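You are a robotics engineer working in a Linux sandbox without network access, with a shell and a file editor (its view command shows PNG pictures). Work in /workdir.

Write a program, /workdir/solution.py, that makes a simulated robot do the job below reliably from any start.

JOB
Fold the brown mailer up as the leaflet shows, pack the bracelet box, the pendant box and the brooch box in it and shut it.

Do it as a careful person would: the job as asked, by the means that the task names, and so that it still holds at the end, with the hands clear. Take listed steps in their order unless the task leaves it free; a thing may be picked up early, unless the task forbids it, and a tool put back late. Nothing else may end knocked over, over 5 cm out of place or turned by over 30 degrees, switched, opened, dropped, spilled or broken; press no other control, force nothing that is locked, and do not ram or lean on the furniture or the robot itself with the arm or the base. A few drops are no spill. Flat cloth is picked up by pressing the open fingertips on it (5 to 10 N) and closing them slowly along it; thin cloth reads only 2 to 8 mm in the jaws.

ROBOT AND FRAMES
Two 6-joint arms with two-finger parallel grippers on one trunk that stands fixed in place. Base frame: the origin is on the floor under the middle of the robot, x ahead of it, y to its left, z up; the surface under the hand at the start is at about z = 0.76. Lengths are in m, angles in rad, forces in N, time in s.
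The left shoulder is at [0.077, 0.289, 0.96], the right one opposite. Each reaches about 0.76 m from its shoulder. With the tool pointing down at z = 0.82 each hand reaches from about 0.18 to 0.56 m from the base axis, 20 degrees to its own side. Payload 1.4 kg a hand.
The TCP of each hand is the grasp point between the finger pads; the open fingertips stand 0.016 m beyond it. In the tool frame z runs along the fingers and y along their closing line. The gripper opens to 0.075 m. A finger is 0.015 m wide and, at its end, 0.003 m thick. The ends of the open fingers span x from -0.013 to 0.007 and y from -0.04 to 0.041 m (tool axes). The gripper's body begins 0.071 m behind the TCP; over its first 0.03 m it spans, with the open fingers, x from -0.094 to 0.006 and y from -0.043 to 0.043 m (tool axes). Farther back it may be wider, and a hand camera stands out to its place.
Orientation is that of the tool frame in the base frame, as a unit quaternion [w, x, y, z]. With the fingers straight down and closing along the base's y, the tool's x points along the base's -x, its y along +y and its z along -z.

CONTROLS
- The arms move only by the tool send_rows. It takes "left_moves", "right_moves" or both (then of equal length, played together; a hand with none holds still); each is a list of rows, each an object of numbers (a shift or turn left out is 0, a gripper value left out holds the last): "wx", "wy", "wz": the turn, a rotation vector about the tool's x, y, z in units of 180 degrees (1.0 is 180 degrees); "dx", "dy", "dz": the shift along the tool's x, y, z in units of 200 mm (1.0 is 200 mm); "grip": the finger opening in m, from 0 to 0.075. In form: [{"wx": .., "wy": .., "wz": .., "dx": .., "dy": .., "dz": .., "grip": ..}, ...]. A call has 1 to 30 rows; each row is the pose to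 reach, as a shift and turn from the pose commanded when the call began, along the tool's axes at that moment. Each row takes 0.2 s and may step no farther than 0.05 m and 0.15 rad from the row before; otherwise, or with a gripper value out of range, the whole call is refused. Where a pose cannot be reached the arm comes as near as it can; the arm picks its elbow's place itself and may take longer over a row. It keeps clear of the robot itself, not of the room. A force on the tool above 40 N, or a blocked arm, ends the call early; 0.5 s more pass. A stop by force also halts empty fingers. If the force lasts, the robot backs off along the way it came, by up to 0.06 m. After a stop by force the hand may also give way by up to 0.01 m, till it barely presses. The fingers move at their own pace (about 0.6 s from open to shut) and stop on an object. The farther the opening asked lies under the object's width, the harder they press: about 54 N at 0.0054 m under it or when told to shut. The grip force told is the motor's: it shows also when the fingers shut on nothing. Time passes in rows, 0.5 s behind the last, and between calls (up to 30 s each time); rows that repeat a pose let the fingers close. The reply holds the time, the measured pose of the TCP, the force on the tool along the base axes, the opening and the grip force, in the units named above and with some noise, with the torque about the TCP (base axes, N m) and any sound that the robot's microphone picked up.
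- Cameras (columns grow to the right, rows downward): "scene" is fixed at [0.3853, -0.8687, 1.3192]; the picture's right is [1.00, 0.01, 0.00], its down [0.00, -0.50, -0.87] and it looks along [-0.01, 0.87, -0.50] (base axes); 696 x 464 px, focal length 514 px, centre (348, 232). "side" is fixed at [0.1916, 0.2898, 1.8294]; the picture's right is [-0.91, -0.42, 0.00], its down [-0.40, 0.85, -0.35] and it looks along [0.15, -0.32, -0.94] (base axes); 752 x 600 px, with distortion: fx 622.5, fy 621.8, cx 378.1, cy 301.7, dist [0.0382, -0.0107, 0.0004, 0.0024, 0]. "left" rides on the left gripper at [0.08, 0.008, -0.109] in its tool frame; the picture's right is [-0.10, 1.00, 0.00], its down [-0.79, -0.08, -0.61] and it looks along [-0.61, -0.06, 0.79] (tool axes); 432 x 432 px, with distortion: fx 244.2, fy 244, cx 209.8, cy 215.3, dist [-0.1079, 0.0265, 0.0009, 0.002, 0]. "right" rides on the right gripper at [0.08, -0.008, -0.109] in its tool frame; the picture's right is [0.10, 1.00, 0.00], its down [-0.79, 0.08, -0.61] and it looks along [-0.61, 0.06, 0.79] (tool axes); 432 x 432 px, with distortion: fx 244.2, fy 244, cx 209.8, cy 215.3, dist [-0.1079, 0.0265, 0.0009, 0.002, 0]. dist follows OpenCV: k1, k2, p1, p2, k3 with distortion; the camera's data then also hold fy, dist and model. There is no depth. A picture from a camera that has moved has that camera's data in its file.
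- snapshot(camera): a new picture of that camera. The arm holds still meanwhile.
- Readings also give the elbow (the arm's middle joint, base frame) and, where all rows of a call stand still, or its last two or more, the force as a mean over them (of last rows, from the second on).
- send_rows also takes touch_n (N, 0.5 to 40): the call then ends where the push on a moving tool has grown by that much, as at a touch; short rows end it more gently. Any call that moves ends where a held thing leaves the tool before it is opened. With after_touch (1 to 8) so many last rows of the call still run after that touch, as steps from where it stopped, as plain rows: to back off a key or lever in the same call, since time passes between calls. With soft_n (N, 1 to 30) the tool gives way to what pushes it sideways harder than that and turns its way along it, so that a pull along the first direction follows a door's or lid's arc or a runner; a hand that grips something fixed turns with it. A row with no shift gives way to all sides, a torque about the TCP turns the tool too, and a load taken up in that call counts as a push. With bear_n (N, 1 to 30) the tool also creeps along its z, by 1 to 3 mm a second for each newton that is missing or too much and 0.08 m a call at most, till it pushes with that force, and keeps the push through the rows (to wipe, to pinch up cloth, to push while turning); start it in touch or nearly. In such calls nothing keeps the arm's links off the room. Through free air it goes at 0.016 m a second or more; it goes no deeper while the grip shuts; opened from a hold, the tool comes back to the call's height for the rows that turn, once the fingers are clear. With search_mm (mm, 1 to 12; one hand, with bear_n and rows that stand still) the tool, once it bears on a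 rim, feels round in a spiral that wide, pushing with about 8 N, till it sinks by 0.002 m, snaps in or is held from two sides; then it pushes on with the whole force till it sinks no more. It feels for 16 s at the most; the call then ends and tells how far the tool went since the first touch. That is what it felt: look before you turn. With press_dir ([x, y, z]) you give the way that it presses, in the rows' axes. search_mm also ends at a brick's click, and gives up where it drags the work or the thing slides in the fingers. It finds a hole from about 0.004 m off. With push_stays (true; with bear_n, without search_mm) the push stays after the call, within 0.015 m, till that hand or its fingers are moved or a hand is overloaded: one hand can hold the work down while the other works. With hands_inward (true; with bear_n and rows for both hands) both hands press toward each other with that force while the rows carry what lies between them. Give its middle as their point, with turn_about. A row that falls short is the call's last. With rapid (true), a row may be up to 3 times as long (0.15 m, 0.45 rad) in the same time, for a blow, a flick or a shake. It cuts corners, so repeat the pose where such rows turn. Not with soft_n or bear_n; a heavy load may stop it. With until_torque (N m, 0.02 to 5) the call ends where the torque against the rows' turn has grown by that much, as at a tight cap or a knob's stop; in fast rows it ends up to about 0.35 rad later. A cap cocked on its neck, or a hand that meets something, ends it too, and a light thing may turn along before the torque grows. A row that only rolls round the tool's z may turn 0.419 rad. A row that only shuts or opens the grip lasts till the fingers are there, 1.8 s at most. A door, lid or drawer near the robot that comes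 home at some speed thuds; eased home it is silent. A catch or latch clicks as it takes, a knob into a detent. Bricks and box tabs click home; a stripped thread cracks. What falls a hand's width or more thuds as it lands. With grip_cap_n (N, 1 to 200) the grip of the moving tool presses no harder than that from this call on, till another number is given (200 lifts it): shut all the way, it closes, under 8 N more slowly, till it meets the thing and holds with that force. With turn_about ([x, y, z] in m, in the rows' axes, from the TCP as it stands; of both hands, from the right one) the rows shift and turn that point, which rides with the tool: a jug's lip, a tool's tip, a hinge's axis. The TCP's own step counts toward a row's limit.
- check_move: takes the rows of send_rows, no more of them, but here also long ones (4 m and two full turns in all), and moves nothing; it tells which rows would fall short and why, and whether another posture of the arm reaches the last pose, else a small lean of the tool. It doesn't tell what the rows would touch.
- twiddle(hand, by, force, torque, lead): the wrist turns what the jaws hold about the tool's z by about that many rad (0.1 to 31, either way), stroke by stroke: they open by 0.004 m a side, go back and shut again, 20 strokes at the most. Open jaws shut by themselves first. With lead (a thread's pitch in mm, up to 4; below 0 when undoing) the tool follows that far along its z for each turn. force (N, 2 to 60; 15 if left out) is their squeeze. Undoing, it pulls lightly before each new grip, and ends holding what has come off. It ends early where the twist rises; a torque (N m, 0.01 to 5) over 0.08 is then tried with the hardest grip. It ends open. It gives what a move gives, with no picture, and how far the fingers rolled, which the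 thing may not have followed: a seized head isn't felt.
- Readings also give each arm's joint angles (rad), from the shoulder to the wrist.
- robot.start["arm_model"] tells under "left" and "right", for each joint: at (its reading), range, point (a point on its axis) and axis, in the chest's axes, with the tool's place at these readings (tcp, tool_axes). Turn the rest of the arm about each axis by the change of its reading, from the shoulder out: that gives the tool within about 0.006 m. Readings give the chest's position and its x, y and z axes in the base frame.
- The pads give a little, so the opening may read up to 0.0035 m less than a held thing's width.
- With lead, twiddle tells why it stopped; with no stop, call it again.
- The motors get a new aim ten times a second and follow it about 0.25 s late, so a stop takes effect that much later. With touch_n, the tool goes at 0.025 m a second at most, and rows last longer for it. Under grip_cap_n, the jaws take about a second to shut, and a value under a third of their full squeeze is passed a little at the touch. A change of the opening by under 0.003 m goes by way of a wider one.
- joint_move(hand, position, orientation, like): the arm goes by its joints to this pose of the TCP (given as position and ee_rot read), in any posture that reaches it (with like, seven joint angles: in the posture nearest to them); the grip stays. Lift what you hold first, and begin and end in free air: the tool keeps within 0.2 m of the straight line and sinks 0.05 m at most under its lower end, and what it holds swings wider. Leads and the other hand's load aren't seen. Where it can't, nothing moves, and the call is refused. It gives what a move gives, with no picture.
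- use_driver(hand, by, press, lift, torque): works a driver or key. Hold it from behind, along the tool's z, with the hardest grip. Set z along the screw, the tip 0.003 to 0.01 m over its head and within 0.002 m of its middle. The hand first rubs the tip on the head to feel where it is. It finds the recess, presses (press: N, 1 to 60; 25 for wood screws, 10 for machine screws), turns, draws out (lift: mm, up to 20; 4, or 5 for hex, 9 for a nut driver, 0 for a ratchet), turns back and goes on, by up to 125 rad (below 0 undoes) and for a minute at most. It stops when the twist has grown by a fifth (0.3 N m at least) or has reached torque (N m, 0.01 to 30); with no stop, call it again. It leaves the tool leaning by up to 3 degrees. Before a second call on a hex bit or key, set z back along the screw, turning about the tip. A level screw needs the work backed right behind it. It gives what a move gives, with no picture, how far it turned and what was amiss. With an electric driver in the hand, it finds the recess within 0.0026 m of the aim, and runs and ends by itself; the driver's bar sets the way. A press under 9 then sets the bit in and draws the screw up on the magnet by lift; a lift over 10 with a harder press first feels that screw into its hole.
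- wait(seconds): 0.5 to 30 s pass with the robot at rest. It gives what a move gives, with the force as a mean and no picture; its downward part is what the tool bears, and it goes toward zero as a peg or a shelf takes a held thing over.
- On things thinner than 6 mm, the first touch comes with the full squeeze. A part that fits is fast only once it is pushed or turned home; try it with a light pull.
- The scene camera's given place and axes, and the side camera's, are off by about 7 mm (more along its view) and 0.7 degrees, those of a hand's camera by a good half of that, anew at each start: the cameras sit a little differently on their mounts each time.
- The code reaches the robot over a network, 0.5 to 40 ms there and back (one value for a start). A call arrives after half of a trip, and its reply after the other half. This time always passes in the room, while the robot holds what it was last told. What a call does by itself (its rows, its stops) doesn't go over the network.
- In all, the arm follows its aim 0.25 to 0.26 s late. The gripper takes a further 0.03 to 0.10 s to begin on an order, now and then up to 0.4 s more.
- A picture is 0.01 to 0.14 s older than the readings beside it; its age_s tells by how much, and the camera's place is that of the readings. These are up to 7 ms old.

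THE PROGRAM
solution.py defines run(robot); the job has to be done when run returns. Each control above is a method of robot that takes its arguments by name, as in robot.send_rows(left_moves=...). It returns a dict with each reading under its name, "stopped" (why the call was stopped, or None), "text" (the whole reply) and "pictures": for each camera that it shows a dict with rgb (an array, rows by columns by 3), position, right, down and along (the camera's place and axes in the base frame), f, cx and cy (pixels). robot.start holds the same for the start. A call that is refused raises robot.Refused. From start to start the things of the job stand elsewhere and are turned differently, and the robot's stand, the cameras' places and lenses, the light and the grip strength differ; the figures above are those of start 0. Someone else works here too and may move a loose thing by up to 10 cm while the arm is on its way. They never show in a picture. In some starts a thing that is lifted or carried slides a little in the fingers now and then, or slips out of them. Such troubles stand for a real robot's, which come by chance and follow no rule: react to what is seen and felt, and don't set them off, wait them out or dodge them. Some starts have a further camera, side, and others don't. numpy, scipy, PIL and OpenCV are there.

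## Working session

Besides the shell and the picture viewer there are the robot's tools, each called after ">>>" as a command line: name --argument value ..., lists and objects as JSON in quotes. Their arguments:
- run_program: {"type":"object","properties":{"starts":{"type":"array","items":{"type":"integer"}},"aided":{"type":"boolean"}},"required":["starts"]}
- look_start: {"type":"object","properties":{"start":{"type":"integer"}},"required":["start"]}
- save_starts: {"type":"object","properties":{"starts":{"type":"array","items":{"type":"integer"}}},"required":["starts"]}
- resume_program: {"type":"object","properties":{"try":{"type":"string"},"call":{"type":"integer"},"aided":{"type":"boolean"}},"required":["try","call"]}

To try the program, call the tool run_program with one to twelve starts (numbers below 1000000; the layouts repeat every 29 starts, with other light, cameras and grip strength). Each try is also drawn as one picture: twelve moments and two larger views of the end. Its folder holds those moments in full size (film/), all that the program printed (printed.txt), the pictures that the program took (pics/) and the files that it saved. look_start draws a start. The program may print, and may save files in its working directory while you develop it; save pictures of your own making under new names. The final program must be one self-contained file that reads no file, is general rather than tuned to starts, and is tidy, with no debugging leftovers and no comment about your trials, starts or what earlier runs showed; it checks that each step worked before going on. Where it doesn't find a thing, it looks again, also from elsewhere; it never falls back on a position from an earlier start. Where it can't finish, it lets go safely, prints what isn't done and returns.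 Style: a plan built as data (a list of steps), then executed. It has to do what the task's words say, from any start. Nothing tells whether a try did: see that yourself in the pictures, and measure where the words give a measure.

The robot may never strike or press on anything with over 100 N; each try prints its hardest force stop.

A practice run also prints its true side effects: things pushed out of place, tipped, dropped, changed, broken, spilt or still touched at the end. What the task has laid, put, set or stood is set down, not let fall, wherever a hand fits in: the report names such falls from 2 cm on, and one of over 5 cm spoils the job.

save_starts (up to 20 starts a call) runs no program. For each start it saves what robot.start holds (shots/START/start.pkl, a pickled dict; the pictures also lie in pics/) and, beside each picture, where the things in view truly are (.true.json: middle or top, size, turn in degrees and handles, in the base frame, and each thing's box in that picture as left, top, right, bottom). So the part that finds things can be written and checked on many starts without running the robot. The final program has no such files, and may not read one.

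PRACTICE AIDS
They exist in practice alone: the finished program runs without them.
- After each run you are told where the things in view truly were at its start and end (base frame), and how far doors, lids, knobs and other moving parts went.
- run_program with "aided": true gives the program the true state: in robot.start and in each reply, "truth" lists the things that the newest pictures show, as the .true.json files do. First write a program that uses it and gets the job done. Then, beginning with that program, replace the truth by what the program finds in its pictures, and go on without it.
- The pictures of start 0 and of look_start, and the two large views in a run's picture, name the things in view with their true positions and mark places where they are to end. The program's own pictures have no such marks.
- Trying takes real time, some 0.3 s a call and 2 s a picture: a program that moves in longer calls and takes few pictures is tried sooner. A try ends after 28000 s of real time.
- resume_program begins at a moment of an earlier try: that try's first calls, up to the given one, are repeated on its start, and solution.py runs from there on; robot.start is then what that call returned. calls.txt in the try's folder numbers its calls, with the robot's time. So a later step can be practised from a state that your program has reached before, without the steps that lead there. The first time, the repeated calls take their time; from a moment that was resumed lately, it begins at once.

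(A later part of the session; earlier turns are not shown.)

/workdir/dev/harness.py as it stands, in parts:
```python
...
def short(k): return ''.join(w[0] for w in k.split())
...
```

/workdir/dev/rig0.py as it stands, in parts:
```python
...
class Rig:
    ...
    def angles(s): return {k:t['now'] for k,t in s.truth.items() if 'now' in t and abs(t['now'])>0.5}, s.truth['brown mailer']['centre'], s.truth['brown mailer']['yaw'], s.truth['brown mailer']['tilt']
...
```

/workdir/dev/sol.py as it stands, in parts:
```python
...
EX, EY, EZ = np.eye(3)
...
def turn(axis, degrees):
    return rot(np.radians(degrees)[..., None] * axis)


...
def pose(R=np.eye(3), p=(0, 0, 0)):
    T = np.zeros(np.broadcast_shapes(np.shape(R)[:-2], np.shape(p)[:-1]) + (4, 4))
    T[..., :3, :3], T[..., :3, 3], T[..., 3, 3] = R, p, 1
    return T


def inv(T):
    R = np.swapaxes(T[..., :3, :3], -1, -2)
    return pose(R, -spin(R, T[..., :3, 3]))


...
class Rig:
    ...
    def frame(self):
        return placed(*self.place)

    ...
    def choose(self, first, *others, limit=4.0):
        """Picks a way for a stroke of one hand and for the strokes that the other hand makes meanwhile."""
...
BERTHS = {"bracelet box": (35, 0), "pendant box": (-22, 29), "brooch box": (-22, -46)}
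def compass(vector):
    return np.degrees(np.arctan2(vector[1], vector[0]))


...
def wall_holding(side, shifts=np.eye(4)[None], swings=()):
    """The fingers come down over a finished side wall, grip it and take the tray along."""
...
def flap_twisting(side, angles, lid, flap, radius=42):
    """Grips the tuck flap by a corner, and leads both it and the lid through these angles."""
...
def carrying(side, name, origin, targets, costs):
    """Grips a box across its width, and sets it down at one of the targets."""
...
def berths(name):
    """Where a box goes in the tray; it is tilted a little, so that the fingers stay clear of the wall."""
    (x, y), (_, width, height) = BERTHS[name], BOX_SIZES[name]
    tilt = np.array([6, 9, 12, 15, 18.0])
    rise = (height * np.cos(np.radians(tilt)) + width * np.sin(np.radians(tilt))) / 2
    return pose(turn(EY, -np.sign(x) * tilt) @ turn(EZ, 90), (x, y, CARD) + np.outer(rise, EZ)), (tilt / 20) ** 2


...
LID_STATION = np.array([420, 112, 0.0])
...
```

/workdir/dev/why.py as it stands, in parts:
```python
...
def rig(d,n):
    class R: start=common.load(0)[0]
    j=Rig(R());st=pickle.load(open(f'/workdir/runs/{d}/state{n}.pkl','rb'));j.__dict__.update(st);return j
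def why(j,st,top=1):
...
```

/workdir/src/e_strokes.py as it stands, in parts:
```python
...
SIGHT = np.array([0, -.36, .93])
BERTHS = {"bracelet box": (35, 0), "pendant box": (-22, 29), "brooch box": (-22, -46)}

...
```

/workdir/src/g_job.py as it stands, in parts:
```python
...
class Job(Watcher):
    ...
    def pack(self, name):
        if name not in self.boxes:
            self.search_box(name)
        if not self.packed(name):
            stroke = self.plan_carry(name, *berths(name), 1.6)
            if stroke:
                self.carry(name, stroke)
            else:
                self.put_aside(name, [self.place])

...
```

```bash
cd /workdir; cat src/f_look.py; cat dev/harness.py dev/flow.py dev/build.sh dev/mk.sh dev/o.sh dev/try.py dev/dry.py dev/why.py
```

```text
# ---------------------------------------------------------------- looking at the work

TABLE_GRID = choices(range(180, 760, 5), range(-440, 100, 5), [TABLE]).T
OVERVIEWS = [("right", 300, -230), ("right", 440, -220), ("right", 580, -170),
             ("right", 450, 20), ("left", 340, 350), ("left", 560, 350)]


class Watcher(Rig):
    """Keeps track of the mailer and the boxes with the scene camera and the two hand cameras."""

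    def __init__(self, robot):
        super().__init__(robot)
        pictures = robot.start["pictures"]
        self.scene_pose = stated_pose(pictures["scene"])
        for side, arm in self.arms.items():
            arm.camera = inv(self.read_pose(side)) @ stated_pose(pictures[side])
        self.casts = dict.fromkeys(("scene", *SIGN), np.ones(3))
        self.casts = {camera: self.view_of(camera, pictures[camera]).table_cast() for camera in self.casts}

    def view_of(self, camera, picture):
        balls = []
        for side, arm in self.arms.items():
            q = self.read_joints(side)
            upper_arm = put(arm.links(q)[1], choices((20,), (0,), range(-80, 250, 40)).T)
            balls += [np.c_[arm.balls(arm.true(q), self.read_gap(side)), BALL_RADII * 1.1 + 4],
                      np.c_[upper_arm, np.full(len(upper_arm), 45)]]
        if camera == "scene":
            return View(camera, picture, self.scene_pose, np.concatenate(balls), self.casts[camera])
        arm = self.arms[camera]
        joints = arm.ik(stated_pose(picture) @ inv(arm.camera))
        view = View(camera, picture, arm.eye(joints), np.concatenate(balls), self.casts[camera])
        view.joints = joints
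        return view

    def view(self, camera):
        return self.view_of(camera, self.robot.snapshot(camera=camera)["pictures"][camera])

    def park(self, side):
        s = SIGN[side]
        self.travel(side, inv(self.frame) @ pose(turn(EZ, 45 * s) @ DOWN, (235, 480 * s, 1010)), WIDE)

    def aim_camera(self, side, target, bearing, lean, distance):
        stroke, = self.choose(viewing(side, self.arms[side].camera, target, bearing, lean, distance))
        self.travel(side, stroke.poses[0], WIDE, rest=2)

    def stand_by(self, side, aside=0):
        """Takes a hand to where it is out of the way and its camera sees the mailer."""
        self.aim_camera(side, (25, 20 * SIGN[side], 60), (105 + aside) * SIGN[side], 38, 380)

    def survey_poses(self, side, count):
        """Widely differing poses, in a short order, from which that hand's camera sees much of the flat blank."""
        arm, other = self.arms[side], self.arms[OTHER[side]]
        roll, lean, towards, x, y, distance = self.random.uniform((-180, 0, -180, -30, -90, 210), (180, 65, 180, 150, 90, 330), (1500, 6)).T
        R = pointing(roll, lean, towards)
        poses = self.frame @ tip_at(R, np.c_[x, y, 0 * x], put(arm.camera, np.outer(distance, (0, -.3, .95))))
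        q = arm.motor(poses)
        cramp, balls = self.crowding(side, poses[:, None], WIDE)
        good = ((joint_room(q) > .12) & (cramp[:, 0] == 0) & ((balls[:, 0, :, 2] - BALL_RADII).min(-1) > TABLE + 80)
                & (self.elbowing(balls[:, 0], other.balls(other.pose, other.gap)) == 0))
        poses, q = poses[good], q[good]
        if len(q) < count:
            raise Failed(f"the {side} camera cannot be brought over the blank")
        picked = [0]
        while len(picked) < count:
            picked.append(norm(q[:, None] - q[picked]).min(1).argmax())
        here = arm.ik(arm.aim)
        while picked:
            nearest = picked.pop(np.abs(q[picked] - here).max(1).argmin())
            here = q[nearest]
            yield inv(self.frame) @ poses[nearest]

    def find_blank(self):
        for side in SIGN:
            self.park(side)
        scene = self.view("scene")
        rough = search_place([scene], np.array([400, 100, 0.0]), self.angles, 360, 180)
        self.place = fit_card([scene], rough, self.angles, {}, (20, 20, 5), (.005, 4), (12, 9, 5, 3)).place

    def survey(self):
        """Calibrates both arms and all three cameras on the flat blank."""
        views = []
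        for side in SIGN:
            for goal in self.survey_poses(side, 15):
                self.travel(side, goal, WIDE, rest=2)
                views.append(self.view(side))
            self.park(side)
        for reaches in ((30, 24, 18, 12, 9, 5, 3), (9, 5, 3)):
            self.place, misses = calibrate(self.arms.values(), views, self.place, reaches)
        scene = self.view("scene")
        fit = fit_card([scene], self.place, self.angles, {}, [1e-3] * 3, (.02, 15), (14, 9, 5, 3, 3))
        self.note(f"misses {np.sort(misses).round(1)} scene {fit.agreement:.2f}")
        if np.percentile(misses, 80) > 2.5 or fit.agreement < .5:
            raise Failed("the pictures of the blank disagree")
        self.scene_pose = scene.pose

    def overviews(self):
        """Pictures of the table from above, one part after another, as long as more are asked for."""
        for side, x, y in OVERVIEWS:
            try:
                self.aim_camera(side, put(inv(self.frame), (x, y, TABLE)), 180 - self.place[2], 10, 360)
            except Failed:
                continue
            yield self.view(side)

    def spot(self, name, views, reach=None):
        """Updates a box's pose from the picture that shows it best; tells whether one does."""
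        spots = choices(range(170, 820, 8), range(-480, 620, 8)).T
        if reach and name in self.boxes:
            spots = spots[norm(spots - self.boxes[name][:2, 3]) < reach]
        found = [(*find_box(view, name, spots), view.camera) for view in views]
        where, score, _ = max(found, key=lambda each: each[1] - .25 * (each[2] == "scene"))
        if score > .45:
            alike = where @ symmetries(name)
            self.boxes[name] = alike[(alike[:, :3, 0] @ self.boxes.get(name, where)[:3, 0]).argmax()]
        return score > .45

    def scan_table(self):
        """Finds the three boxes, and the parts of the table on which a box could be put aside."""
        views = [self.view("scene"), *islice(self.overviews(), 3)]
        for name in BOX_SIZES:
            self.spot(name, views)
        seen, cluttered = False, False
        for view in views[1:] or views:
            pixels, inside = view.project(TABLE_GRID)
            inside &= sample(view.open, pixels) > 0
            red, yellow, light = sample(np.dstack(view.hues(1.5)), pixels).T
            grey = inside & (np.hypot(red, yellow) < .12)
            grey &= light > np.median(np.r_[light[grey], 0]) - .6
            seen, cluttered = seen | inside, cluttered | inside & ~grey
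        covered = card_distance(put(inv(self.frame), TABLE_GRID), self.angles) < 12
        for name, where in self.boxes.items():
            covered |= distance_to_box(TABLE_GRID, name, where) < 25
        self.bare = seen & ~cluttered | covered & (TABLE_GRID[:, 0] > 280)

    def search_box(self, name):
        """Looks for a box all over the table."""
        if not any(self.spot(name, [view]) for view in chain([self.view("scene")], self.overviews())):
            self.boxes.pop(name, None)
            raise Failed(f"the {name} is nowhere to be seen")


import os
os.environ['OMP_NUM_THREADS']=os.environ['OPENBLAS_NUM_THREADS']='1'
import sys,pickle,time,traceback,copy
import sol
from sol import *
np.set_printoptions(precision=1,suppress=True,linewidth=200)
CEN={'floor':(0,0),'front wall':(-101.8,0),'back wall':(102.2,0),'lid':(202.2,0)}
for sd,s in SIGN.items():
    for k,v in {'front ear':(-100.8,135),'back ear':(100.8,135),'outer wall':(0,144),'wall top':(0,182.9),'inner wall':(0,221.2),'lid wing':(203.6,123.8)}.items(): CEN[f'{sd} {k}']=(v[0],v[1]*s)
def pr(*a): print(' '.join(' '.join(map(str,a)).replace('[ ','[').split()).replace('. ',' ').replace('.]',']').replace(' ]',']').replace('-0 ','0 ').replace('-0]','0]'))
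def short(k): return ''.join(w[0] for w in k.split())
def describe(T):
    z=T[:3,2];lean=np.degrees(np.arccos(np.clip(-z[2],-1,1)));tw=compass(-z);R=turn(spin(turn(EZ,tw),EY),-lean)@T[:3,:3]
    return f"r{compass(-R[:,0]):.0f} l{lean:.0f} t{tw:.0f} @{put(T,TIP).round().astype(int)}"
def tdict(r): return {(t['name'].replace('brown mailer ','') if t['name']!='brown mailer' else 'floor'):t for t in r.get('truth') or []}
def tplace(T,ang,guess):
    K=[k for k in T if k in CEN]
    if not K: return np.array(guess,float),0
    Q=np.array([T[k]['centre'] for k in K])*1000;free=[k for k in PANELS if k!='floor' and k not in T and family(k)&set(K)]
    def f(x):
        F=panel_frames({**ang,**dict(zip(free,x[3:]))});return np.r_[(put(placed(*x[:3]),np.array([put(F[k],np.r_[CEN[k],1.4]) for k in K]))-Q).ravel(),(x[2:]-x0[2:])*.01]
    x0=np.r_[guess,[ang.get(k,0) for k in free]];r=least_squares(f,x0,loss='soft_l1',max_nfev=30);ang.update({k:round(v,1) for k,v in zip(free,r.x[3:])});return r.x[:3],np.abs(r.fun).max()
class Spy:
    gauge=np.eye(4)
    def __init__(s,robot,n=0):
        s.r=robot;s.start=robot.start;s.Refused=robot.Refused;s.n=n;s.ang={};s.T={};s.take(robot.start)
    def take(s,r):
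        if r.get('truth'): s.T={k:{**t,'centre':put(s.gauge,np.array(t['centre'])*1000)/1000,'yaw':t.get('yaw',0)+compass(s.gauge[:,0])} for k,t in tdict(r).items() if 'centre' in t};s.ang.update({k:t['now'] for k,t in s.T.items() if 'now' in t})
        for l in r.get('text','').split('\n'):
            if l and not l.startswith(('left','right','chest','clock','stopped in','truth','hardest')) and not r.get('pictures'): print('   TEXT',s.n,l[:100])
    def __getattr__(s,name):
        def f(**k):
            r=getattr(s.r,name)(**k);s.n+=1;s.take(r);return r
        return f
class Dev(Job):
    def __init__(s,robot,resume=None):
        sys.stdout=open('out.txt','w',buffering=1);s.log=[];s.t0=time.time();s.shown={}
        (Rig if resume else Job).__init__(s,Spy(robot))
        if resume:
            d,n=resume;st=pickle.load(open(f'/workdir/runs/{d}/state{n}.pkl','rb'));s.robot.n=n;s.robot.ang={**st.pop('ang'),**s.robot.ang};s.__dict__.update(st);s.robot.gauge=s.gauge;s.robot.take(robot.start)
            if abs(s.reply['clock']-robot.start['clock'])>1 and robot.start['clock']>0:
                a,_=min(pickle.load(open(f'/workdir/runs/{d}/trace.pkl','rb')),key=lambda e:abs(e[1]['clock']-robot.start['clock']));s.reply=robot.start
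                for h,arm in s.arms.items(): arm.aim=a[h];arm.pose=arm.true(arm.ik(a[h]));arm.gap=s.read_gap(h)
    def ready(s):
        """calibrates, or takes the calibration that an earlier run made on this start"""
        st=s.robot.start;s.key='%.4f_%.4f'%tuple(st['pictures']['scene']['position'][:2]);path=f'/workdir/dev/cal/{s.key}.pkl'
        s.number=int(os.getcwd().split('start')[-1])
        if os.path.exists(path):
            c=pickle.load(open(path,'rb'));s.place=c['place'];s.scene_pose=c['scene'];s.gauge=c['gauge']
            for h in SIGN: s.arms[h].trim=c[h];s.take_readings_as_aim(h)
        else:
            s.find_blank();pr('found',s.place);s.survey()
            true=np.load('/workdir/dev/poses.npy')[s.number%29]*[1000,1000,57.296]+[0,0,.11];s.gauge=placed(*s.place)@inv(placed(*true));pr('place',s.place,'error',s.place-true)
            for h in SIGN: pr(h,(s.arms[h].trim-TRIM_MEAN)/(TRIM_SPREAD+1e-9))
            pickle.dump(dict(place=s.place,scene=s.scene_pose,gauge=s.gauge,number=s.number,**{h:s.arms[h].trim for h in SIGN}),open(path,'wb'))
        s.robot.gauge=s.gauge;import common;np.set_printoptions(precision=1,suppress=True,linewidth=200)
        s.robot.take({'truth':list(common.load(s.number%29)[1].values())});s.scan_table()
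    def view(s,cam):
        v=Job.view(s,cam);s.log.append(dict(cam=cam,tag='view',n=s.robot.n,view=copy.copy(v),truth=s.robot.T,ang=dict(s.robot.ang),place=s.place,angles=dict(s.angles)));return v
    def save(s,tag=''):
        st={k:v for k,v in s.__dict__.items() if k not in('robot','log','t0','shown')};st['ang']=s.robot.ang
        pickle.dump(st,open(f'state{s.robot.n}.pkl','wb'));pr(f'== {s.robot.n} t{s.reply["clock"]:.0f}',s.place.round(),' '.join(f'{short(k)}={v:.0f}' for k,v in s.angles.items() if abs(v-s.told.get(k,0))>1.5));s.told=dict(s.angles)
    def snap(s,cam,tag=''):
        if cam=='side':
            if 'side' in s.robot.start['pictures']: s.robot.snapshot(camera=cam)
        else: s.view(cam)
    def trueboxes(s,T):
        for k in BOX_SIZES:
            if k in T: s.boxes[k]=pose(turn(EZ,T[k]['yaw']+(90 if T[k]['size'][1]>T[k]['size'][0]+.005 else 0)),np.array(T[k]['centre'])*1000)
    def peek(s,cam): s.snap(cam,'peek')
    def truelook(s,cams=('side','scene')):
        for c in cams: s.snap(c,'look')
        if os.getcwd().startswith('/tmp'): return
        s.trueboxes(s.robot.T);tplace(s.robot.T,s.robot.ang,s.place);s.angles.update(s.robot.ang);s.place,e=tplace(s.robot.T,s.robot.ang,s.place);s.note('look')
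    def look(s,creases=()):
        for h in SIGN: s.stand_by(h)
        B=dict(s.boxes);s.truelook(('left','right','scene'));s.log[-1]['creases']=creases;s.boxes={**s.boxes,**B};s.save()
    def spot(s,name,*a):
        r=Job.spot(s,name,*a);B=dict(s.boxes);s.trueboxes(s.robot.T);m=90 if 'broo' in name else 180
        if name in B and name in s.robot.T: e=inv(s.boxes[name])@B[name];pr('  spot',name[:4],r,e[:2,3].round(),round((compass(e[:,0])+m/2)%m-m/2))
        else: pr('  spot',name[:4],r)
        s.boxes=B;return r
    def note(s,tag,side=None,want=None):
        R=s.robot;p,e=tplace(R.T,R.ang,s.place);d=inv(s.frame)@placed(*p);o=f'{R.n} {tag}'
        if side:
            tip=put(s.hand(side),TIP);o+=f' {side[0]} tip{tip.round()} F{s.read_force(side).round()}'+(f' gap {s.read_gap(side):.1f}' if abs(s.read_gap(side)-s.arms[side].gap)>1.5 or tag.startswith('grip') else '')
            if want is not None: o+=f' lag{tip-put(want,TIP)}'
        ch={short(k):v for k,v in R.ang.items() if abs(v-s.shown.get(k,0))>.7};s.shown.update({k:v for k,v in R.ang.items() if short(k) in ch})
        pr(o,' '.join(f'{k}={v}' for k,v in ch.items()),(f'off{np.r_[d[:2,3],p[2]-s.place[2]]}' if np.abs(np.r_[d[:2,3],2*(p[2]-s.place[2])]).max()>1 else '')+(f' e{e:.0f}' if e>2 else '')+(f' TILT {R.T["floor"]["tilt"]}' if R.T.get('floor',{}).get('tilt') else ''))
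    def choose(s,*a,**k):
        o=Job.choose(s,*a,**k)
        if sys._getframe(1).f_code.co_name!='stand_by': print('  plan %.2f %.2f'%s.cramp,' | '.join(x.side[0]+' '+describe(x.poses[min(1,len(x.poses)-1)]) for x in o))
        return o
    def play(s,*a,**k):
        try: Job.play(s,*a,**k)
        finally: s.trace.append(({h:s.arms[h].aim for h in SIGN},{k:v for k,v in s.reply.items() if k not in('pictures','truth','text')}))
    trace=[];told={}
    def do(s,f):
        try: f()
        except Failed as e: print('FAILED',s.robot.n,str(e)[:110],[f.name for f in traceback.extract_tb(e.__traceback__)][2:5])
        except Exception: traceback.print_exc(file=sys.stdout,limit=-3)
        print(f'end clock {s.reply["clock"]:.0f} real {time.time()-s.t0:.0f} cpu {time.process_time():.0f}')
        pickle.dump(s.log,open('log.pkl','wb'));pickle.dump(s.trace,open('trace.pkl','wb'))
    def show(s): pr(s.place,' '.join(f'{short(k)}={v:.0f}' for k,v in s.angles.items() if abs(v)>2))
    def need(s,*c):
        for k,lo,hi in c:
            if not lo<=s.angles[k]<=hi and not os.getcwd().startswith('/tmp'): raise Failed(f'{k} is {s.angles[k]}')
import sys; sys.path.insert(0,'/workdir/dev')
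from harness import *
def run(robot):
    j=Dev(robot)
    def f():
        j.ready();j.save();j.execute(build_plan())
    j.do(f)
cat /workdir/src/[a-z]_*.py > /workdir/dev/sol.py
# usage: mk.sh rundir state <<body
{ echo "import sys; sys.path.insert(0,'/workdir/dev')
from harness import *
def run(robot):
    j=Dev(robot,('$1',$2))
    def f():"; sed 's/^/        /'; echo "    j.do(f)"; } > /workdir/solution.py; sh /workdir/dev/build.sh
sh /workdir/dev/outs.sh "${1:-.}" 400 | grep -v 'look$' | grep -v '  plan 0.[0-4]' | sed -E 's/ [lr](fe|be|ow)=(89|90)[.0-9]*//g' | cut -c1-${2:-170}
import sys,os,runpy;sys.path.insert(0,'/workdir/dev')
from harness import *
import harness
N=int(sys.argv[1]);os.makedirs(f'/tmp/fake_start{N}',exist_ok=True);os.chdir(f'/tmp/fake_start{N}')
import common;D,TT=common.load(N);PP=np.load('/workdir/dev/poses.npy')[N%29]*[1000,1000,57.296]
class Refused(Exception): pass
class Fake:
    Refused=Refused
    def __init__(s): s.T={h:pose(DOWN,(300,150*SIGN[h],980)) for h in SIGN};s.g={h:.075 for h in SIGN};s.t=0;s.start=D
    def rep(s):
        r={'stopped':None,'clock':s.t,'text':''}
        for h,T in s.T.items():
            x,y,z,w=Rotation.from_matrix(T[:3,:3]).as_quat();r.update({h+'_position':T[:3,3]/1000,h+'_ee_rot':[w,x,y,z],h+'_force':[0,0,0],h+'_opening':max(s.g[h],.002)})
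        return r
    def send_rows(s,**k):
        for h in SIGN:
            if h+'_moves' in k:
                m=k[h+'_moves'][-1];n=len(k[h+'_moves']);s.T[h]=s.T[h]@pose(rot(np.pi*np.array([m['wx'],m['wy'],m['wz']])),200*np.array([m['dx'],m['dy'],m['dz']]));s.g[h]=m['grip']
        s.t+=.5+.2*n;return s.rep()
    def wait(s,seconds): s.t+=seconds;return s.rep()
    def snapshot(s,camera): s.t+=1;return {'pictures':D['pictures']}
def fd(s,side,target,*a): s.move(side,target);return 0
Dev.feel_down=fd;Dev.hand=lambda s,side:inv(s.frame)@s.arms[side].pose;Dev.read_force=lambda s,side:spin(inv(s.frame),s.arms[side].force)
def ready(s):
    s.number=N;s.place=PP;s.gauge=np.eye(4);s.trueboxes(TT);s.bare=(TABLE_GRID[:,0]>260)&(TABLE_GRID[:,1]>-340)&(TABLE_GRID[:,0]<690)
    if len(sys.argv)>2:
        for h in SIGN: s.park(h)
        for h in SIGN:
            for g in s.survey_poses(h,15): s.travel(h,g,WIDE)
            s.park(h)
Dev.ready=ready;Dev.spot=lambda *a:True;Dev.holds_box=lambda *a:True;Dev.hear=lambda s,r:s.__dict__.update(reply=r,clicks=2)
Dev.note=lambda s,t,*a,**k:t[:2]=='##' and print(t)
i0=Dev.__init__
def init(s,robot,*a,**k):
    i0(s,robot,*a,**k)
    for h in SIGN: robot.T[h]=s.arms[h].aim
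Dev.__init__=init
out=sys.stdout;f=Fake();runpy.run_path('/workdir/solution.py')['run'](f);sys.stdout=out;print(open('out.txt').read(),'robot time %.0f'%f.t)
import sys,time,pickle
from sol import *
np.set_printoptions(precision=2,suppress=True,linewidth=170)
P=np.load('/workdir/dev/poses.npy')
class Stop(Exception): pass
class Fake:
    Refused=Stop
    def __init__(s): s.start={'left_position':[.3,.3,.98],'right_position':[.3,-.3,.98],'left_ee_rot':[0,0,1,0],'right_ee_rot':[0,0,1,0]}
def describe(T):
    z=T[:3,2];lean=np.degrees(np.arccos(-z[2]));tw=compass(-z);R=turn(spin(turn(EZ,tw),EY),-lean)@T[:3,:3]
    return f"r{compass(-R[:,0]):.0f} l{lean:.0f} t{tw:.0f} @{put(T,TIP).round().astype(int)}"
class Dry(Job):
    def __init__(s,r): Rig.__init__(s,r)
    moving=False
    def choose(s,*a,**k):
        k['limit']=1e9;t=time.time();s.out=Job.choose(s,*a,**k);s.worst=max(getattr(s,'worst',0),s.cramp[0])
        if not s.quiet:
            print('  ',np.array(s.cramp),' | '.join(x.side[0]+' '+describe(x.poses[min(1,len(x.poses)-1)]) for x in s.out),'%.1fs'%(time.time()-t))
            if s.cramp[0]>.6: why(s)
        return s.out
    quiet=False
    def play(s,tracks,*a,**k):
        for h,(q,g) in tracks.items(): s.arms[h].aim=s.arms[h].fk(q[-1]);s.arms[h].gap=g[-1]
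    def travel(s,side,goal,gap):
        if s.moving: return Job.travel(s,side,goal,gap)
        a=s.arms[side];a.pose=s.frame@goal;a.gap=gap
    def wait(s,t): pass
    def feel_down(s,side,target,*a): s.move(side,target);return 0
    def hand(s,side): return inv(s.frame)@s.arms[side].pose
    def read_force(s,side): return spin(inv(s.frame),s.arms[side].force)
    def read_gap(s,side): return s.arms[side].gap
    def truelook(s,*a): pass
    def look(s,*a,**k): pass
def show(place,fn,*a,angles={},moving=False,quiet=False,**k):
    j=Dry(Fake());j.place=np.array(place,float);j.angles.update(angles);j.moving=moving;j.quiet=quiet
    if not quiet: print(np.round(place),fn,a)
    try: getattr(j,fn)(*a,**k)
    except Failed as e: print('FAILED',e)
    return j
def why(j):
    B=[]
    for s in j.out:
        T=j.frame@s.poses;a=j.arms[s.side];q=a.motor(T,spin(j.frame,s.forces));b=a.balls(T,s.gaps);B.append(b);l=put(inv(j.frame),b);an={**j.angles,**s.angles}
        m=np.minimum(q-JOINT_LOW,JOINT_HIGH-q);f=lambda d:(round(float(d.min()),2),*map(int,np.unravel_index(d.argmin(),d.shape)))
        o=[]
        for n in PANELS:
            d=card_distance(l,an,[k for k in PANELS if k!=n])-BALL_RADII
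            if n in s.touches: d[:,:FINGERS]=99
            if d.min()<7: o.append((n,f(d)))
        print('   ',s.side,'joint',f(m),m.min(1).round(1) if m.min()<0 else '','plate',f(box_distance(b,*ROBOT_BODY[0])-BALL_RADII),'table',f((l[...,2]-BALL_RADII)[:,FINGER_ENDS:]),o,'arm',f(norm(b[:,:,None]-B[0][-1:,None])-BALL_RADII-BALL_RADII[:,None]) if len(B)>1 else '')
from harness import *
import common
np.set_printoptions(precision=1,suppress=True,linewidth=200)
def rig(d,n):
    class R: start=common.load(0)[0]
    j=Rig(R());st=pickle.load(open(f'/workdir/runs/{d}/state{n}.pkl','rb'));j.__dict__.update(st);return j
def why(j,st,top=1):
    ways,cr,_=j.rate(st)
    for w,c in list(zip(ways,cr))[:top]:
        s=st.way(w);arm=j.arms[s.side];P=j.frame@s.poses;q=arm.motor(P,spin(j.frame,s.forces))
        room=np.minimum(q-JOINT_LOW,JOINT_HIGH-q);m,k=np.unravel_index(room.argmin(),room.shape)
        o=f'cramp {c:.2f} cost {s.cost:.2f} {describe(s.poses[min(1,len(P)-1)])} -> {describe(s.poses[-1])} joint{k} m{m} {room.min():.2f}'
        B=arm.balls(P,s.gaps);L=put(inv(j.frame),B);A={**j.angles,**s.angles}
        for name in PANELS:
            d=card_distance(L,A,[p for p in PANELS if p!=name])-BALL_RADII
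            if name in s.touches: d[...,:FINGERS]=99
            m,k=np.unravel_index(d.argmin(),d.shape)
            if d.min()<6: o+=f' | {short(name)} m{m} b{k} {d.min():.0f}'
        pr(o,'body %.1f'%j.near_body(B).max())
```

```bash
cd /workdir; sh dev/build.sh; cd dev; cat > /tmp/w.py <<'E'
import sys;sys.path.insert(0,'/workdir/dev')
from why import *
import sol
j=rig('059_start24',259)
j.place=LID_STATION.copy()
print({short(k):round(v) for k,v in j.angles.items()})
for k,v in j.boxes.items(): print(k,v[:3,3],compass(v[:,0]))
j.boxes['bracelet box']=j.frame@pose(turn(EZ,90),(35,0,12.3))
for name,bs in (('pendant box',[(-22,29),(-22,24),(-22,-29),(-22,-35)]),('brooch box',[(-22,-46),(-22,46),(-22,-50)])):
  for b in bs:
    sol.BERTHS[name]=b;print(name,b)
    why(j,carrying('right',name,inv(j.frame)@j.boxes[name],*berths(name)),2)
E
python3 /tmp/w.py
```

```text
{'fw': 88, 'bw': 85, 'l': -30, 'tf': 0, 'lfe': 90, 'lbe': 90, 'low': 90, 'lwt': 79, 'liw': 100, 'llw': 4, 'rfe': 90, 'rbe': 90, 'row': 90, 'rwt': 80, 'riw': 99, 'rlw': 0, 'ggpk': 0, 'ggt': 0, 'lgs': 0}
bracelet box [ 239.8 -189.4  769. ] 79.30454696547407
pendant box [ 340.1 -247.8  769. ] 52.304546965474074
brooch box [ 553.6 -141.7  769. ] -34.695453034525926
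pendant box (-22, 29)
cramp 1.33 cost 0.53 r52 l32 t-128 @[-88 -371 4] -> r88 l32 t-81 @[-23 15 10] joint2 m2 0.25 | fw m4 b14 3 | row m4 b47 1 | rwt m4 b47 1 body 0.0
cramp 1.32 cost 0.65 r52 l32 t-128 @[-88 -371 4] -> r87 l33 t-76 @[-23 15 11] joint2 m2 0.12 | row m4 b47 1 | rwt m4 b47 1 body 0.0
pendant box (-22, 24)
cramp 1.23 cost 0.53 r52 l32 t-128 @[-88 -371 4] -> r88 l32 t-81 @[-23 10 10] joint2 m2 0.30 | fw m4 b14 3 | row m4 b47 6 | rwt m4 b47 6 body 0.0
cramp 1.30 cost 0.65 r52 l32 t-128 @[-88 -371 4] -> r87 l33 t-76 @[-23 10 11] joint2 m2 0.17 body 0.0
pendant box (-22, -29)
cramp 1.26 cost 0.21 r52 l24 t-128 @[-80 -360 4] -> r89 l25 t-77 @[-23 -29 10] joint2 m2 0.26 | fw m4 b14 4 body 0.0
cramp 1.26 cost 0.35 r52 l24 t-128 @[-88 -371 4] -> r89 l25 t-77 @[-23 -43 10] joint2 m2 0.36 | fw m4 b14 4 body 0.0
pendant box (-22, -35)
cramp 1.26 cost 0.21 r52 l24 t-128 @[-80 -360 4] -> r89 l25 t-77 @[-23 -35 10] joint2 m2 0.31 | fw m4 b14 4 body 0.0
cramp 1.33 cost 0.26 r52 l17 t-128 @[-88 -371 4] -> r89 l18 t-71 @[-23 -49 10] joint2 m2 0.11 | fw m4 b14 4 body 0.0
brooch box (-22, -46)
cramp 1.28 cost 0.17 r-35 l17 t145 @[129 -251 3] -> r89 l18 t-71 @[-23 -51 10] joint2 m2 0.13 | fw m4 b14 4 body 0.0
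cramp 1.28 cost 0.17 r55 l17 t-125 @[131 -258 3] -> r89 l18 t-71 @[-23 -51 10] joint2 m2 0.13 | fw m4 b14 4 body 0.0
brooch box (-22, 46)
cramp 13.54 cost 0.91 r-35 l45 t145 @[129 -251 4] -> r88 l45 t-84 @[-23 41 10] joint2 m2 0.58 | fw m4 b20 -2 | rfe m4 b47 -11 | row m4 b47 -14 | rwt m3 b47 -13 | riw m3 b47 -7 | rlw m0 b26 5 body 0.0
cramp 13.54 cost 0.91 r55 l45 t-125 @[131 -258 4] -> r88 l45 t-84 @[-23 41 10] joint2 m2 0.58 | fw m4 b20 -2 | rfe m4 b47 -11 | row m4 b47 -14 | rwt m3 b47 -13 | riw m3 b47 -7 body 0.0
brooch box (-22, -50)
cramp 1.30 cost 0.12 r-35 l17 t145 @[134 -254 3] -> r89 l18 t-71 @[-23 -50 10] joint2 m2 0.12 | fw m4 b14 4 body 0.0
cramp 1.30 cost 0.12 r55 l17 t-125 @[134 -254 3] -> r89 l18 t-71 @[-23 -50 10] joint2 m2 0.12 | fw m4 b14 4 body 0.0
```

```bash
cd /workdir; sed -i 's/"pendant box": (-22, 29), "brooch box": (-22, -46)/"pendant box": (-22, 26), "brooch box": (-22, -51)/' src/e_strokes.py; sed -i 's/\*berths(name), 1.6)/*berths(name), 2.6)/' src/g_job.py; cp dev/flow.py solution.py; sh dev/build.sh; time python3 dev/try.py 24 | grep -v '^==' | cut -c1-120
```

```text
  plan 0.00 0.00 l r46 l0 t-180 @[-61 169   3] | r r-44 l0 t-180 @[ -57 -171    3]
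  plan 0.00 0.00 l r0 l38 t105 @[-41 161 242]
  plan 0.00 0.00 r r-0 l38 t-105 @[ -43 -162  241]
## lift a lid wing
  plan 0.00 0.33 r r135 l40 t-140 @[170   0   4] | l r-0 l6 t90 @[216 140   3]
  plan 0.00 0.00 l r0 l38 t105 @[-41 161 242]
  plan 0.00 0.00 r r-0 l38 t-105 @[ -43 -162  241]
## raise the back wall
  plan 0.17 1.01 r r90 l28 t180 @[-28   0   4] | l r-0 l68 t90 @[211 148  22]
  plan 0.00 0.00 l r0 l38 t105 @[-41 161 242]
  plan 0.00 0.00 r r-0 l38 t-105 @[ -43 -162  241]
  plan 0.00 0.00 l r-96 l0 t-180 @[-23 171   3] | r r-51 l0 t-180 @[ -58 -167    3]
  plan 0.00 0.14 l r-0 l38 t120 @[-75 145 238]
  plan 0.00 0.00 r r-0 l38 t-105 @[ -43 -162  241]
## raise the front wall
  plan 0.16 1.18 r r90 l40 t-100 @[ 28 -20   4] | l r89 l12 t121 @[-118   35    3]
  plan 0.00 0.14 l r-0 l38 t120 @[-75 145 238]
  plan 0.00 0.00 r r-0 l38 t-105 @[ -43 -162  241]
## fold the left ears in
  plan 0.03 0.80 r r-45 l15 t-160 @[   0 -145    3] | l r60 l40 t105 @[119 137  22] | l r45 l40 t120 @[-118  137   24]
  plan 0.00 0.14 l r-0 l38 t120 @[-75 145 238]
  plan 0.00 0.00 r r-0 l38 t-105 @[ -43 -162  241]
## fold the right ears in
  plan 0.03 0.75 l r90 l0 t-180 @[  0 145   3] | r r-60 l40 t-105 @[ 119 -137   22] | r r-45 l40 t-120 @[-118 -137   24]
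  plan 0.00 0.14 l r-0 l38 t120 @[-75 145 238]
  plan 0.00 0.00 r r-0 l38 t-105 @[ -43 -162  241]
## raise the left side
  plan 0.11 0.91 r r0 l28 t-140 @[  0 -30   4] | l r1 l21 t164 @[ -6 236   3]
  plan 0.00 0.14 l r-0 l38 t120 @[-75 145 238]
  plan 0.00 0.00 r r-0 l38 t-105 @[ -43 -162  241]
## roll the left side in
  plan 0.24 0.84 r r0 l28 t-140 @[  0 -30   4] | l r4 l28 t137 @[ -2 220  44]
  plan 0.00 0.14 l r-0 l38 t120 @[-75 145 238]
  plan 0.00 0.00 r r-0 l38 t-105 @[ -43 -162  241]
## raise the right side
  plan 1.20 2.11 l r-0 l28 t140 @[ 0 30  4] | r r-1 l21 t-164 @[  -6 -236    3]
  plan 0.00 0.14 l r-0 l38 t120 @[-75 145 238]
  plan 0.00 0.00 r r-0 l38 t-105 @[ -43 -162  241]
## roll the right side in
  plan 0.24 0.95 l r-45 l28 t120 @[-20  30   4] | r r-4 l28 t-137 @[  -2 -220   44]
  plan 0.00 0.14 l r-0 l38 t120 @[-75 145 238]
  plan 0.00 0.00 r r-0 l38 t-105 @[ -43 -162  241]
  plan 0.00 0.16 l r0 l20 t-180 @[-19 105  42]
  plan 0.00 0.00 l r0 l38 t105 @[-41 161 242]
  plan 0.00 0.00 r r-0 l38 t-105 @[ -43 -162  241]
## pack the bracelet box
  plan 0.69 1.53 r r79 l17 t-101 @[-180 -302    4]
  plan 0.00 0.00 l r0 l38 t105 @[-41 161 242]
  plan 0.00 0.00 r r-0 l38 t-105 @[ -43 -162  241]
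## pack the pendant box
  plan 1.96 2.60 r r52 l32 t-128 @[ -89 -372    4]
  plan 0.00 0.00 l r0 l38 t105 @[-41 161 242]
  plan 0.00 0.00 r r-0 l38 t-105 @[ -43 -162  241]
## pack the brooch box
  plan 2.10 2.22 r r55 l17 t-125 @[ 134 -256    4]
  plan 0.00 0.00 l r0 l38 t105 @[-41 161 242]
  plan 0.00 0.00 r r-0 l38 t-105 @[ -43 -162  241]
## fold the tuck flap
  plan 2.94 3.65 l r0 l30 t-180 @[-31 105  44] | r r79 l95 t-91 @[ 96 -64 242]
  plan 0.00 0.00 l r0 l38 t105 @[-41 161 242]
  plan 0.00 0.00 l r0 l38 t105 @[-41 161 242]
  plan 0.00 0.00 r r-0 l38 t-105 @[ -43 -162  241]
## fold the right lid wing
  plan 0.06 0.07 l r-134 l80 t118 @[ 37  55 213] | r r90 l85 t-90 @[  87 -137  134]
  plan 0.00 0.00 l r0 l38 t105 @[-41 161 242]
  plan 0.00 0.00 r r-0 l38 t-105 @[ -43 -162  241]
## fold the left lid wing
  plan 0.19 1.19 r r-46 l80 t-118 @[ 36 -54 213] | l r90 l40 t90 @[ 87 138 133]
  plan 0.00 0.00 l r0 l38 t105 @[-41 161 242]
  plan 0.00 0.00 r r-0 l38 t-105 @[ -43 -162  241]
## shut the lid
  plan 0.00 0.00 l r-0 l0 t-180 @[-15  35 110]
  plan 0.32 0.96 r r4 l91 t-82 @[ 35 -75 212]
  plan 0.00 0.00 l r0 l38 t105 @[-41 161 242]
  plan 0.00 0.00 r r-0 l38 t-105 @[ -43 -162  241]
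end clock 730 real 29 cpu 30
 robot time 733
real	0m29.819s
user	0m27.749s
sys	0m2.046s
```

```bash
cd /workdir; grep -h plan runs/062_start24/out.txt runs/063_start24/out.txt | head -4; cd dev; cat > /tmp/w.py <<'E'
import sys;sys.path.insert(0,'/workdir/dev')
from why import *
import sol
j=rig('059_start24',259)
j.place=LID_STATION.copy();j.boxes={}
for bw,l in ((85,-30),(90,-10),(88,-20),(88,0),(88,-45)):
    j.angles.update({'back wall':bw,'lid':l});self=j
    upright = 90 - self.angles["back wall"]
    lid = np.r_[np.linspace(self.angles["lid"], upright - 36, 7)[1:], upright + np.array([-25, -10, 10, 29, 15, 0])]
    flap = np.r_[np.linspace(self.angles["tuck flap"], 124, 7)[1:], 95, 76, 85, 88, 80, 70]
    a,b=wall_holding('left', swings={"lid": 0, "tuck flap": 76}),flap_twisting('right', self.angles, lid, flap)
    why(j,a);why(j,b);j.choose(a,b,limit=99);print(j.cramp)
E
python3 /tmp/w.py
```

```text
  plan 1.73 1.73 l r-119 l70 t113 @[ 98  55 213] | r r91 l90 t-90 @[  92 -137  151]
  plan 2.38 3.02 r r-60 l71 t-114 @[ 93 -54 215] | l r90 l50 t91 @[ 89 139 150]
  plan 1.90 2.45 l r0 l30 t-180 @[-16 105  44] | r r53 l94 t-93 @[171 -64 215]
  plan 0.01 0.02 l r-134 l80 t118 @[ 42  55 213] | r r90 l85 t-90 @[  92 -137  134]
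cramp 0.00 cost 0.36 r0 l30 t-180 @[-16 105 44] -> r0 l30 t-180 @[-16 105 44] joint2 m0 0.75 body 0.0
cramp 1.84 cost 0.19 r52 l94 t-93 @[171 -64 213] -> r165 l92 t-85 @[32 -64 216] joint5 m11 0.01 | rlw m7 b44 3 body 0.0
(np.float64(1.8375102514776902), np.float64(2.38891650147769))
cramp 0.00 cost 0.51 r0 l30 t-180 @[-31 105 44] -> r0 l30 t-180 @[-31 105 44] joint2 m1 0.69 body 0.0
cramp 1.80 cost 0.19 r80 l95 t-91 @[96 -64 242] -> r165 l92 t-85 @[26 -64 217] joint5 m11 0.01 | rlw m7 b44 3 body 0.0
(np.float64(1.8027325443485303), np.float64(2.5041387943485303))
cramp 0.02 cost 0.36 r0 l30 t-180 @[-16 105 44] -> r0 l30 t-180 @[-16 105 44] joint2 m0 0.75 body 0.0
cramp 1.82 cost 0.19 r66 l95 t-92 @[133 -64 232] -> r165 l92 t-85 @[29 -64 216] joint5 m11 0.01 | rlw m7 b44 3 body 0.0
(np.float64(1.8165738513114777), np.float64(2.3840064781163233))
cramp 0.02 cost 0.36 r0 l30 t-180 @[-16 105 44] -> r0 l30 t-180 @[-16 105 44] joint2 m0 0.75 body 0.0
cramp 1.82 cost 0.19 r88 l95 t-90 @[75 -64 245] -> r165 l92 t-85 @[29 -64 216] joint5 m11 0.01 | rlw m7 b44 3 body 0.0
(np.float64(1.8165738513114777), np.float64(2.3840064781163233))
cramp 0.02 cost 0.36 r0 l30 t-180 @[-16 105 44] -> r0 l30 t-180 @[-16 105 44] joint2 m0 0.75 body 0.0
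cramp 1.82 cost 0.19 r40 l93 t-94 @[195 -64 190] -> r165 l92 t-85 @[29 -64 216] joint5 m11 0.01 | rlw m7 b44 3 body 0.0
(np.float64(1.8165738513114777), np.float64(2.3840064781163233))
```

```bash
cd /workdir; sed -i 's/95, 76, 85, 88, 80, 70\]/95, 76, 80, 82, 77, 70]/' src/g_job.py; sh dev/build.sh; cat > dev/dryall.sh <<'E'
cd /workdir; echo ${1:-$(seq 0 28)} | tr ' ' '\n' | xargs -P2 -I{} sh -c 'python3 dev/try.py {} > /tmp/dry{}.txt 2>&1'
for n in ${1:-$(seq 0 28)}; do echo "$n: clear$(grep -c '## move' /tmp/dry$n.txt) pack$(grep -c '## pack' /tmp/dry$n.txt) max$(grep plan /tmp/dry$n.txt | awk '{print $2}' | sort -n | tail -1) $(grep -E 'Trouble|FAILED|Error' /tmp/dry$n.txt | sed 's/Trouble while trying to//' | uniq -c | cut -c5-110 | tr '\n' ';') $(tail -1 /tmp/dry$n.txt)"; done
E
timeout 575 sh dev/dryall.sh
```

```text
0: clear1 pack4 max2.02   robot time 794
1: clear1 pack3 max2.02   robot time 766
2: clear1 pack5 max2.20   robot time 810
3: clear1 pack4 max2.02   robot time 793
4: clear2 pack3 max2.02   robot time 796
5: clear0 pack4 max2.02   robot time 769
6: clear0 pack4 max2.02   robot time 768
7: clear0 pack3 max2.02   robot time 765
8: clear0 pack4 max2.02   robot time 765
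9: clear3 pack3 max2.02   robot time 827
10: clear2 pack3 max2.20   robot time 793
11: clear1 pack3 max2.10   robot time 770
12: clear0 pack4 max2.02   robot time 768
13: clear2 pack3 max2.20   robot time 788
14: clear0 pack5 max2.20   robot time 803
15: clear10 pack4 max2.02   7  move the boxes out of the way: there is no room for the hands.;  robot time 925
16: clear2 pack3 max2.02   robot time 789
17: clear1 pack3 max2.33   robot time 771
18: clear0 pack4 max2.02   robot time 789
19: clear1 pack3 max2.02   robot time 803
20: clear3 pack3 max2.02   robot time 848
21: clear1 pack4 max2.02   robot time 791
22: clear1 pack3 max2.10   robot time 760
23: clear0 pack3 max2.02   robot time 736
24: clear0 pack3 max2.10   robot time 733
25: clear1 pack3 max2.02   robot time 767
26: clear0 pack4 max2.02   robot time 768
27: clear1 pack3 max1.98   robot time 765
28: clear0 pack3 max2.09   robot time 742
```

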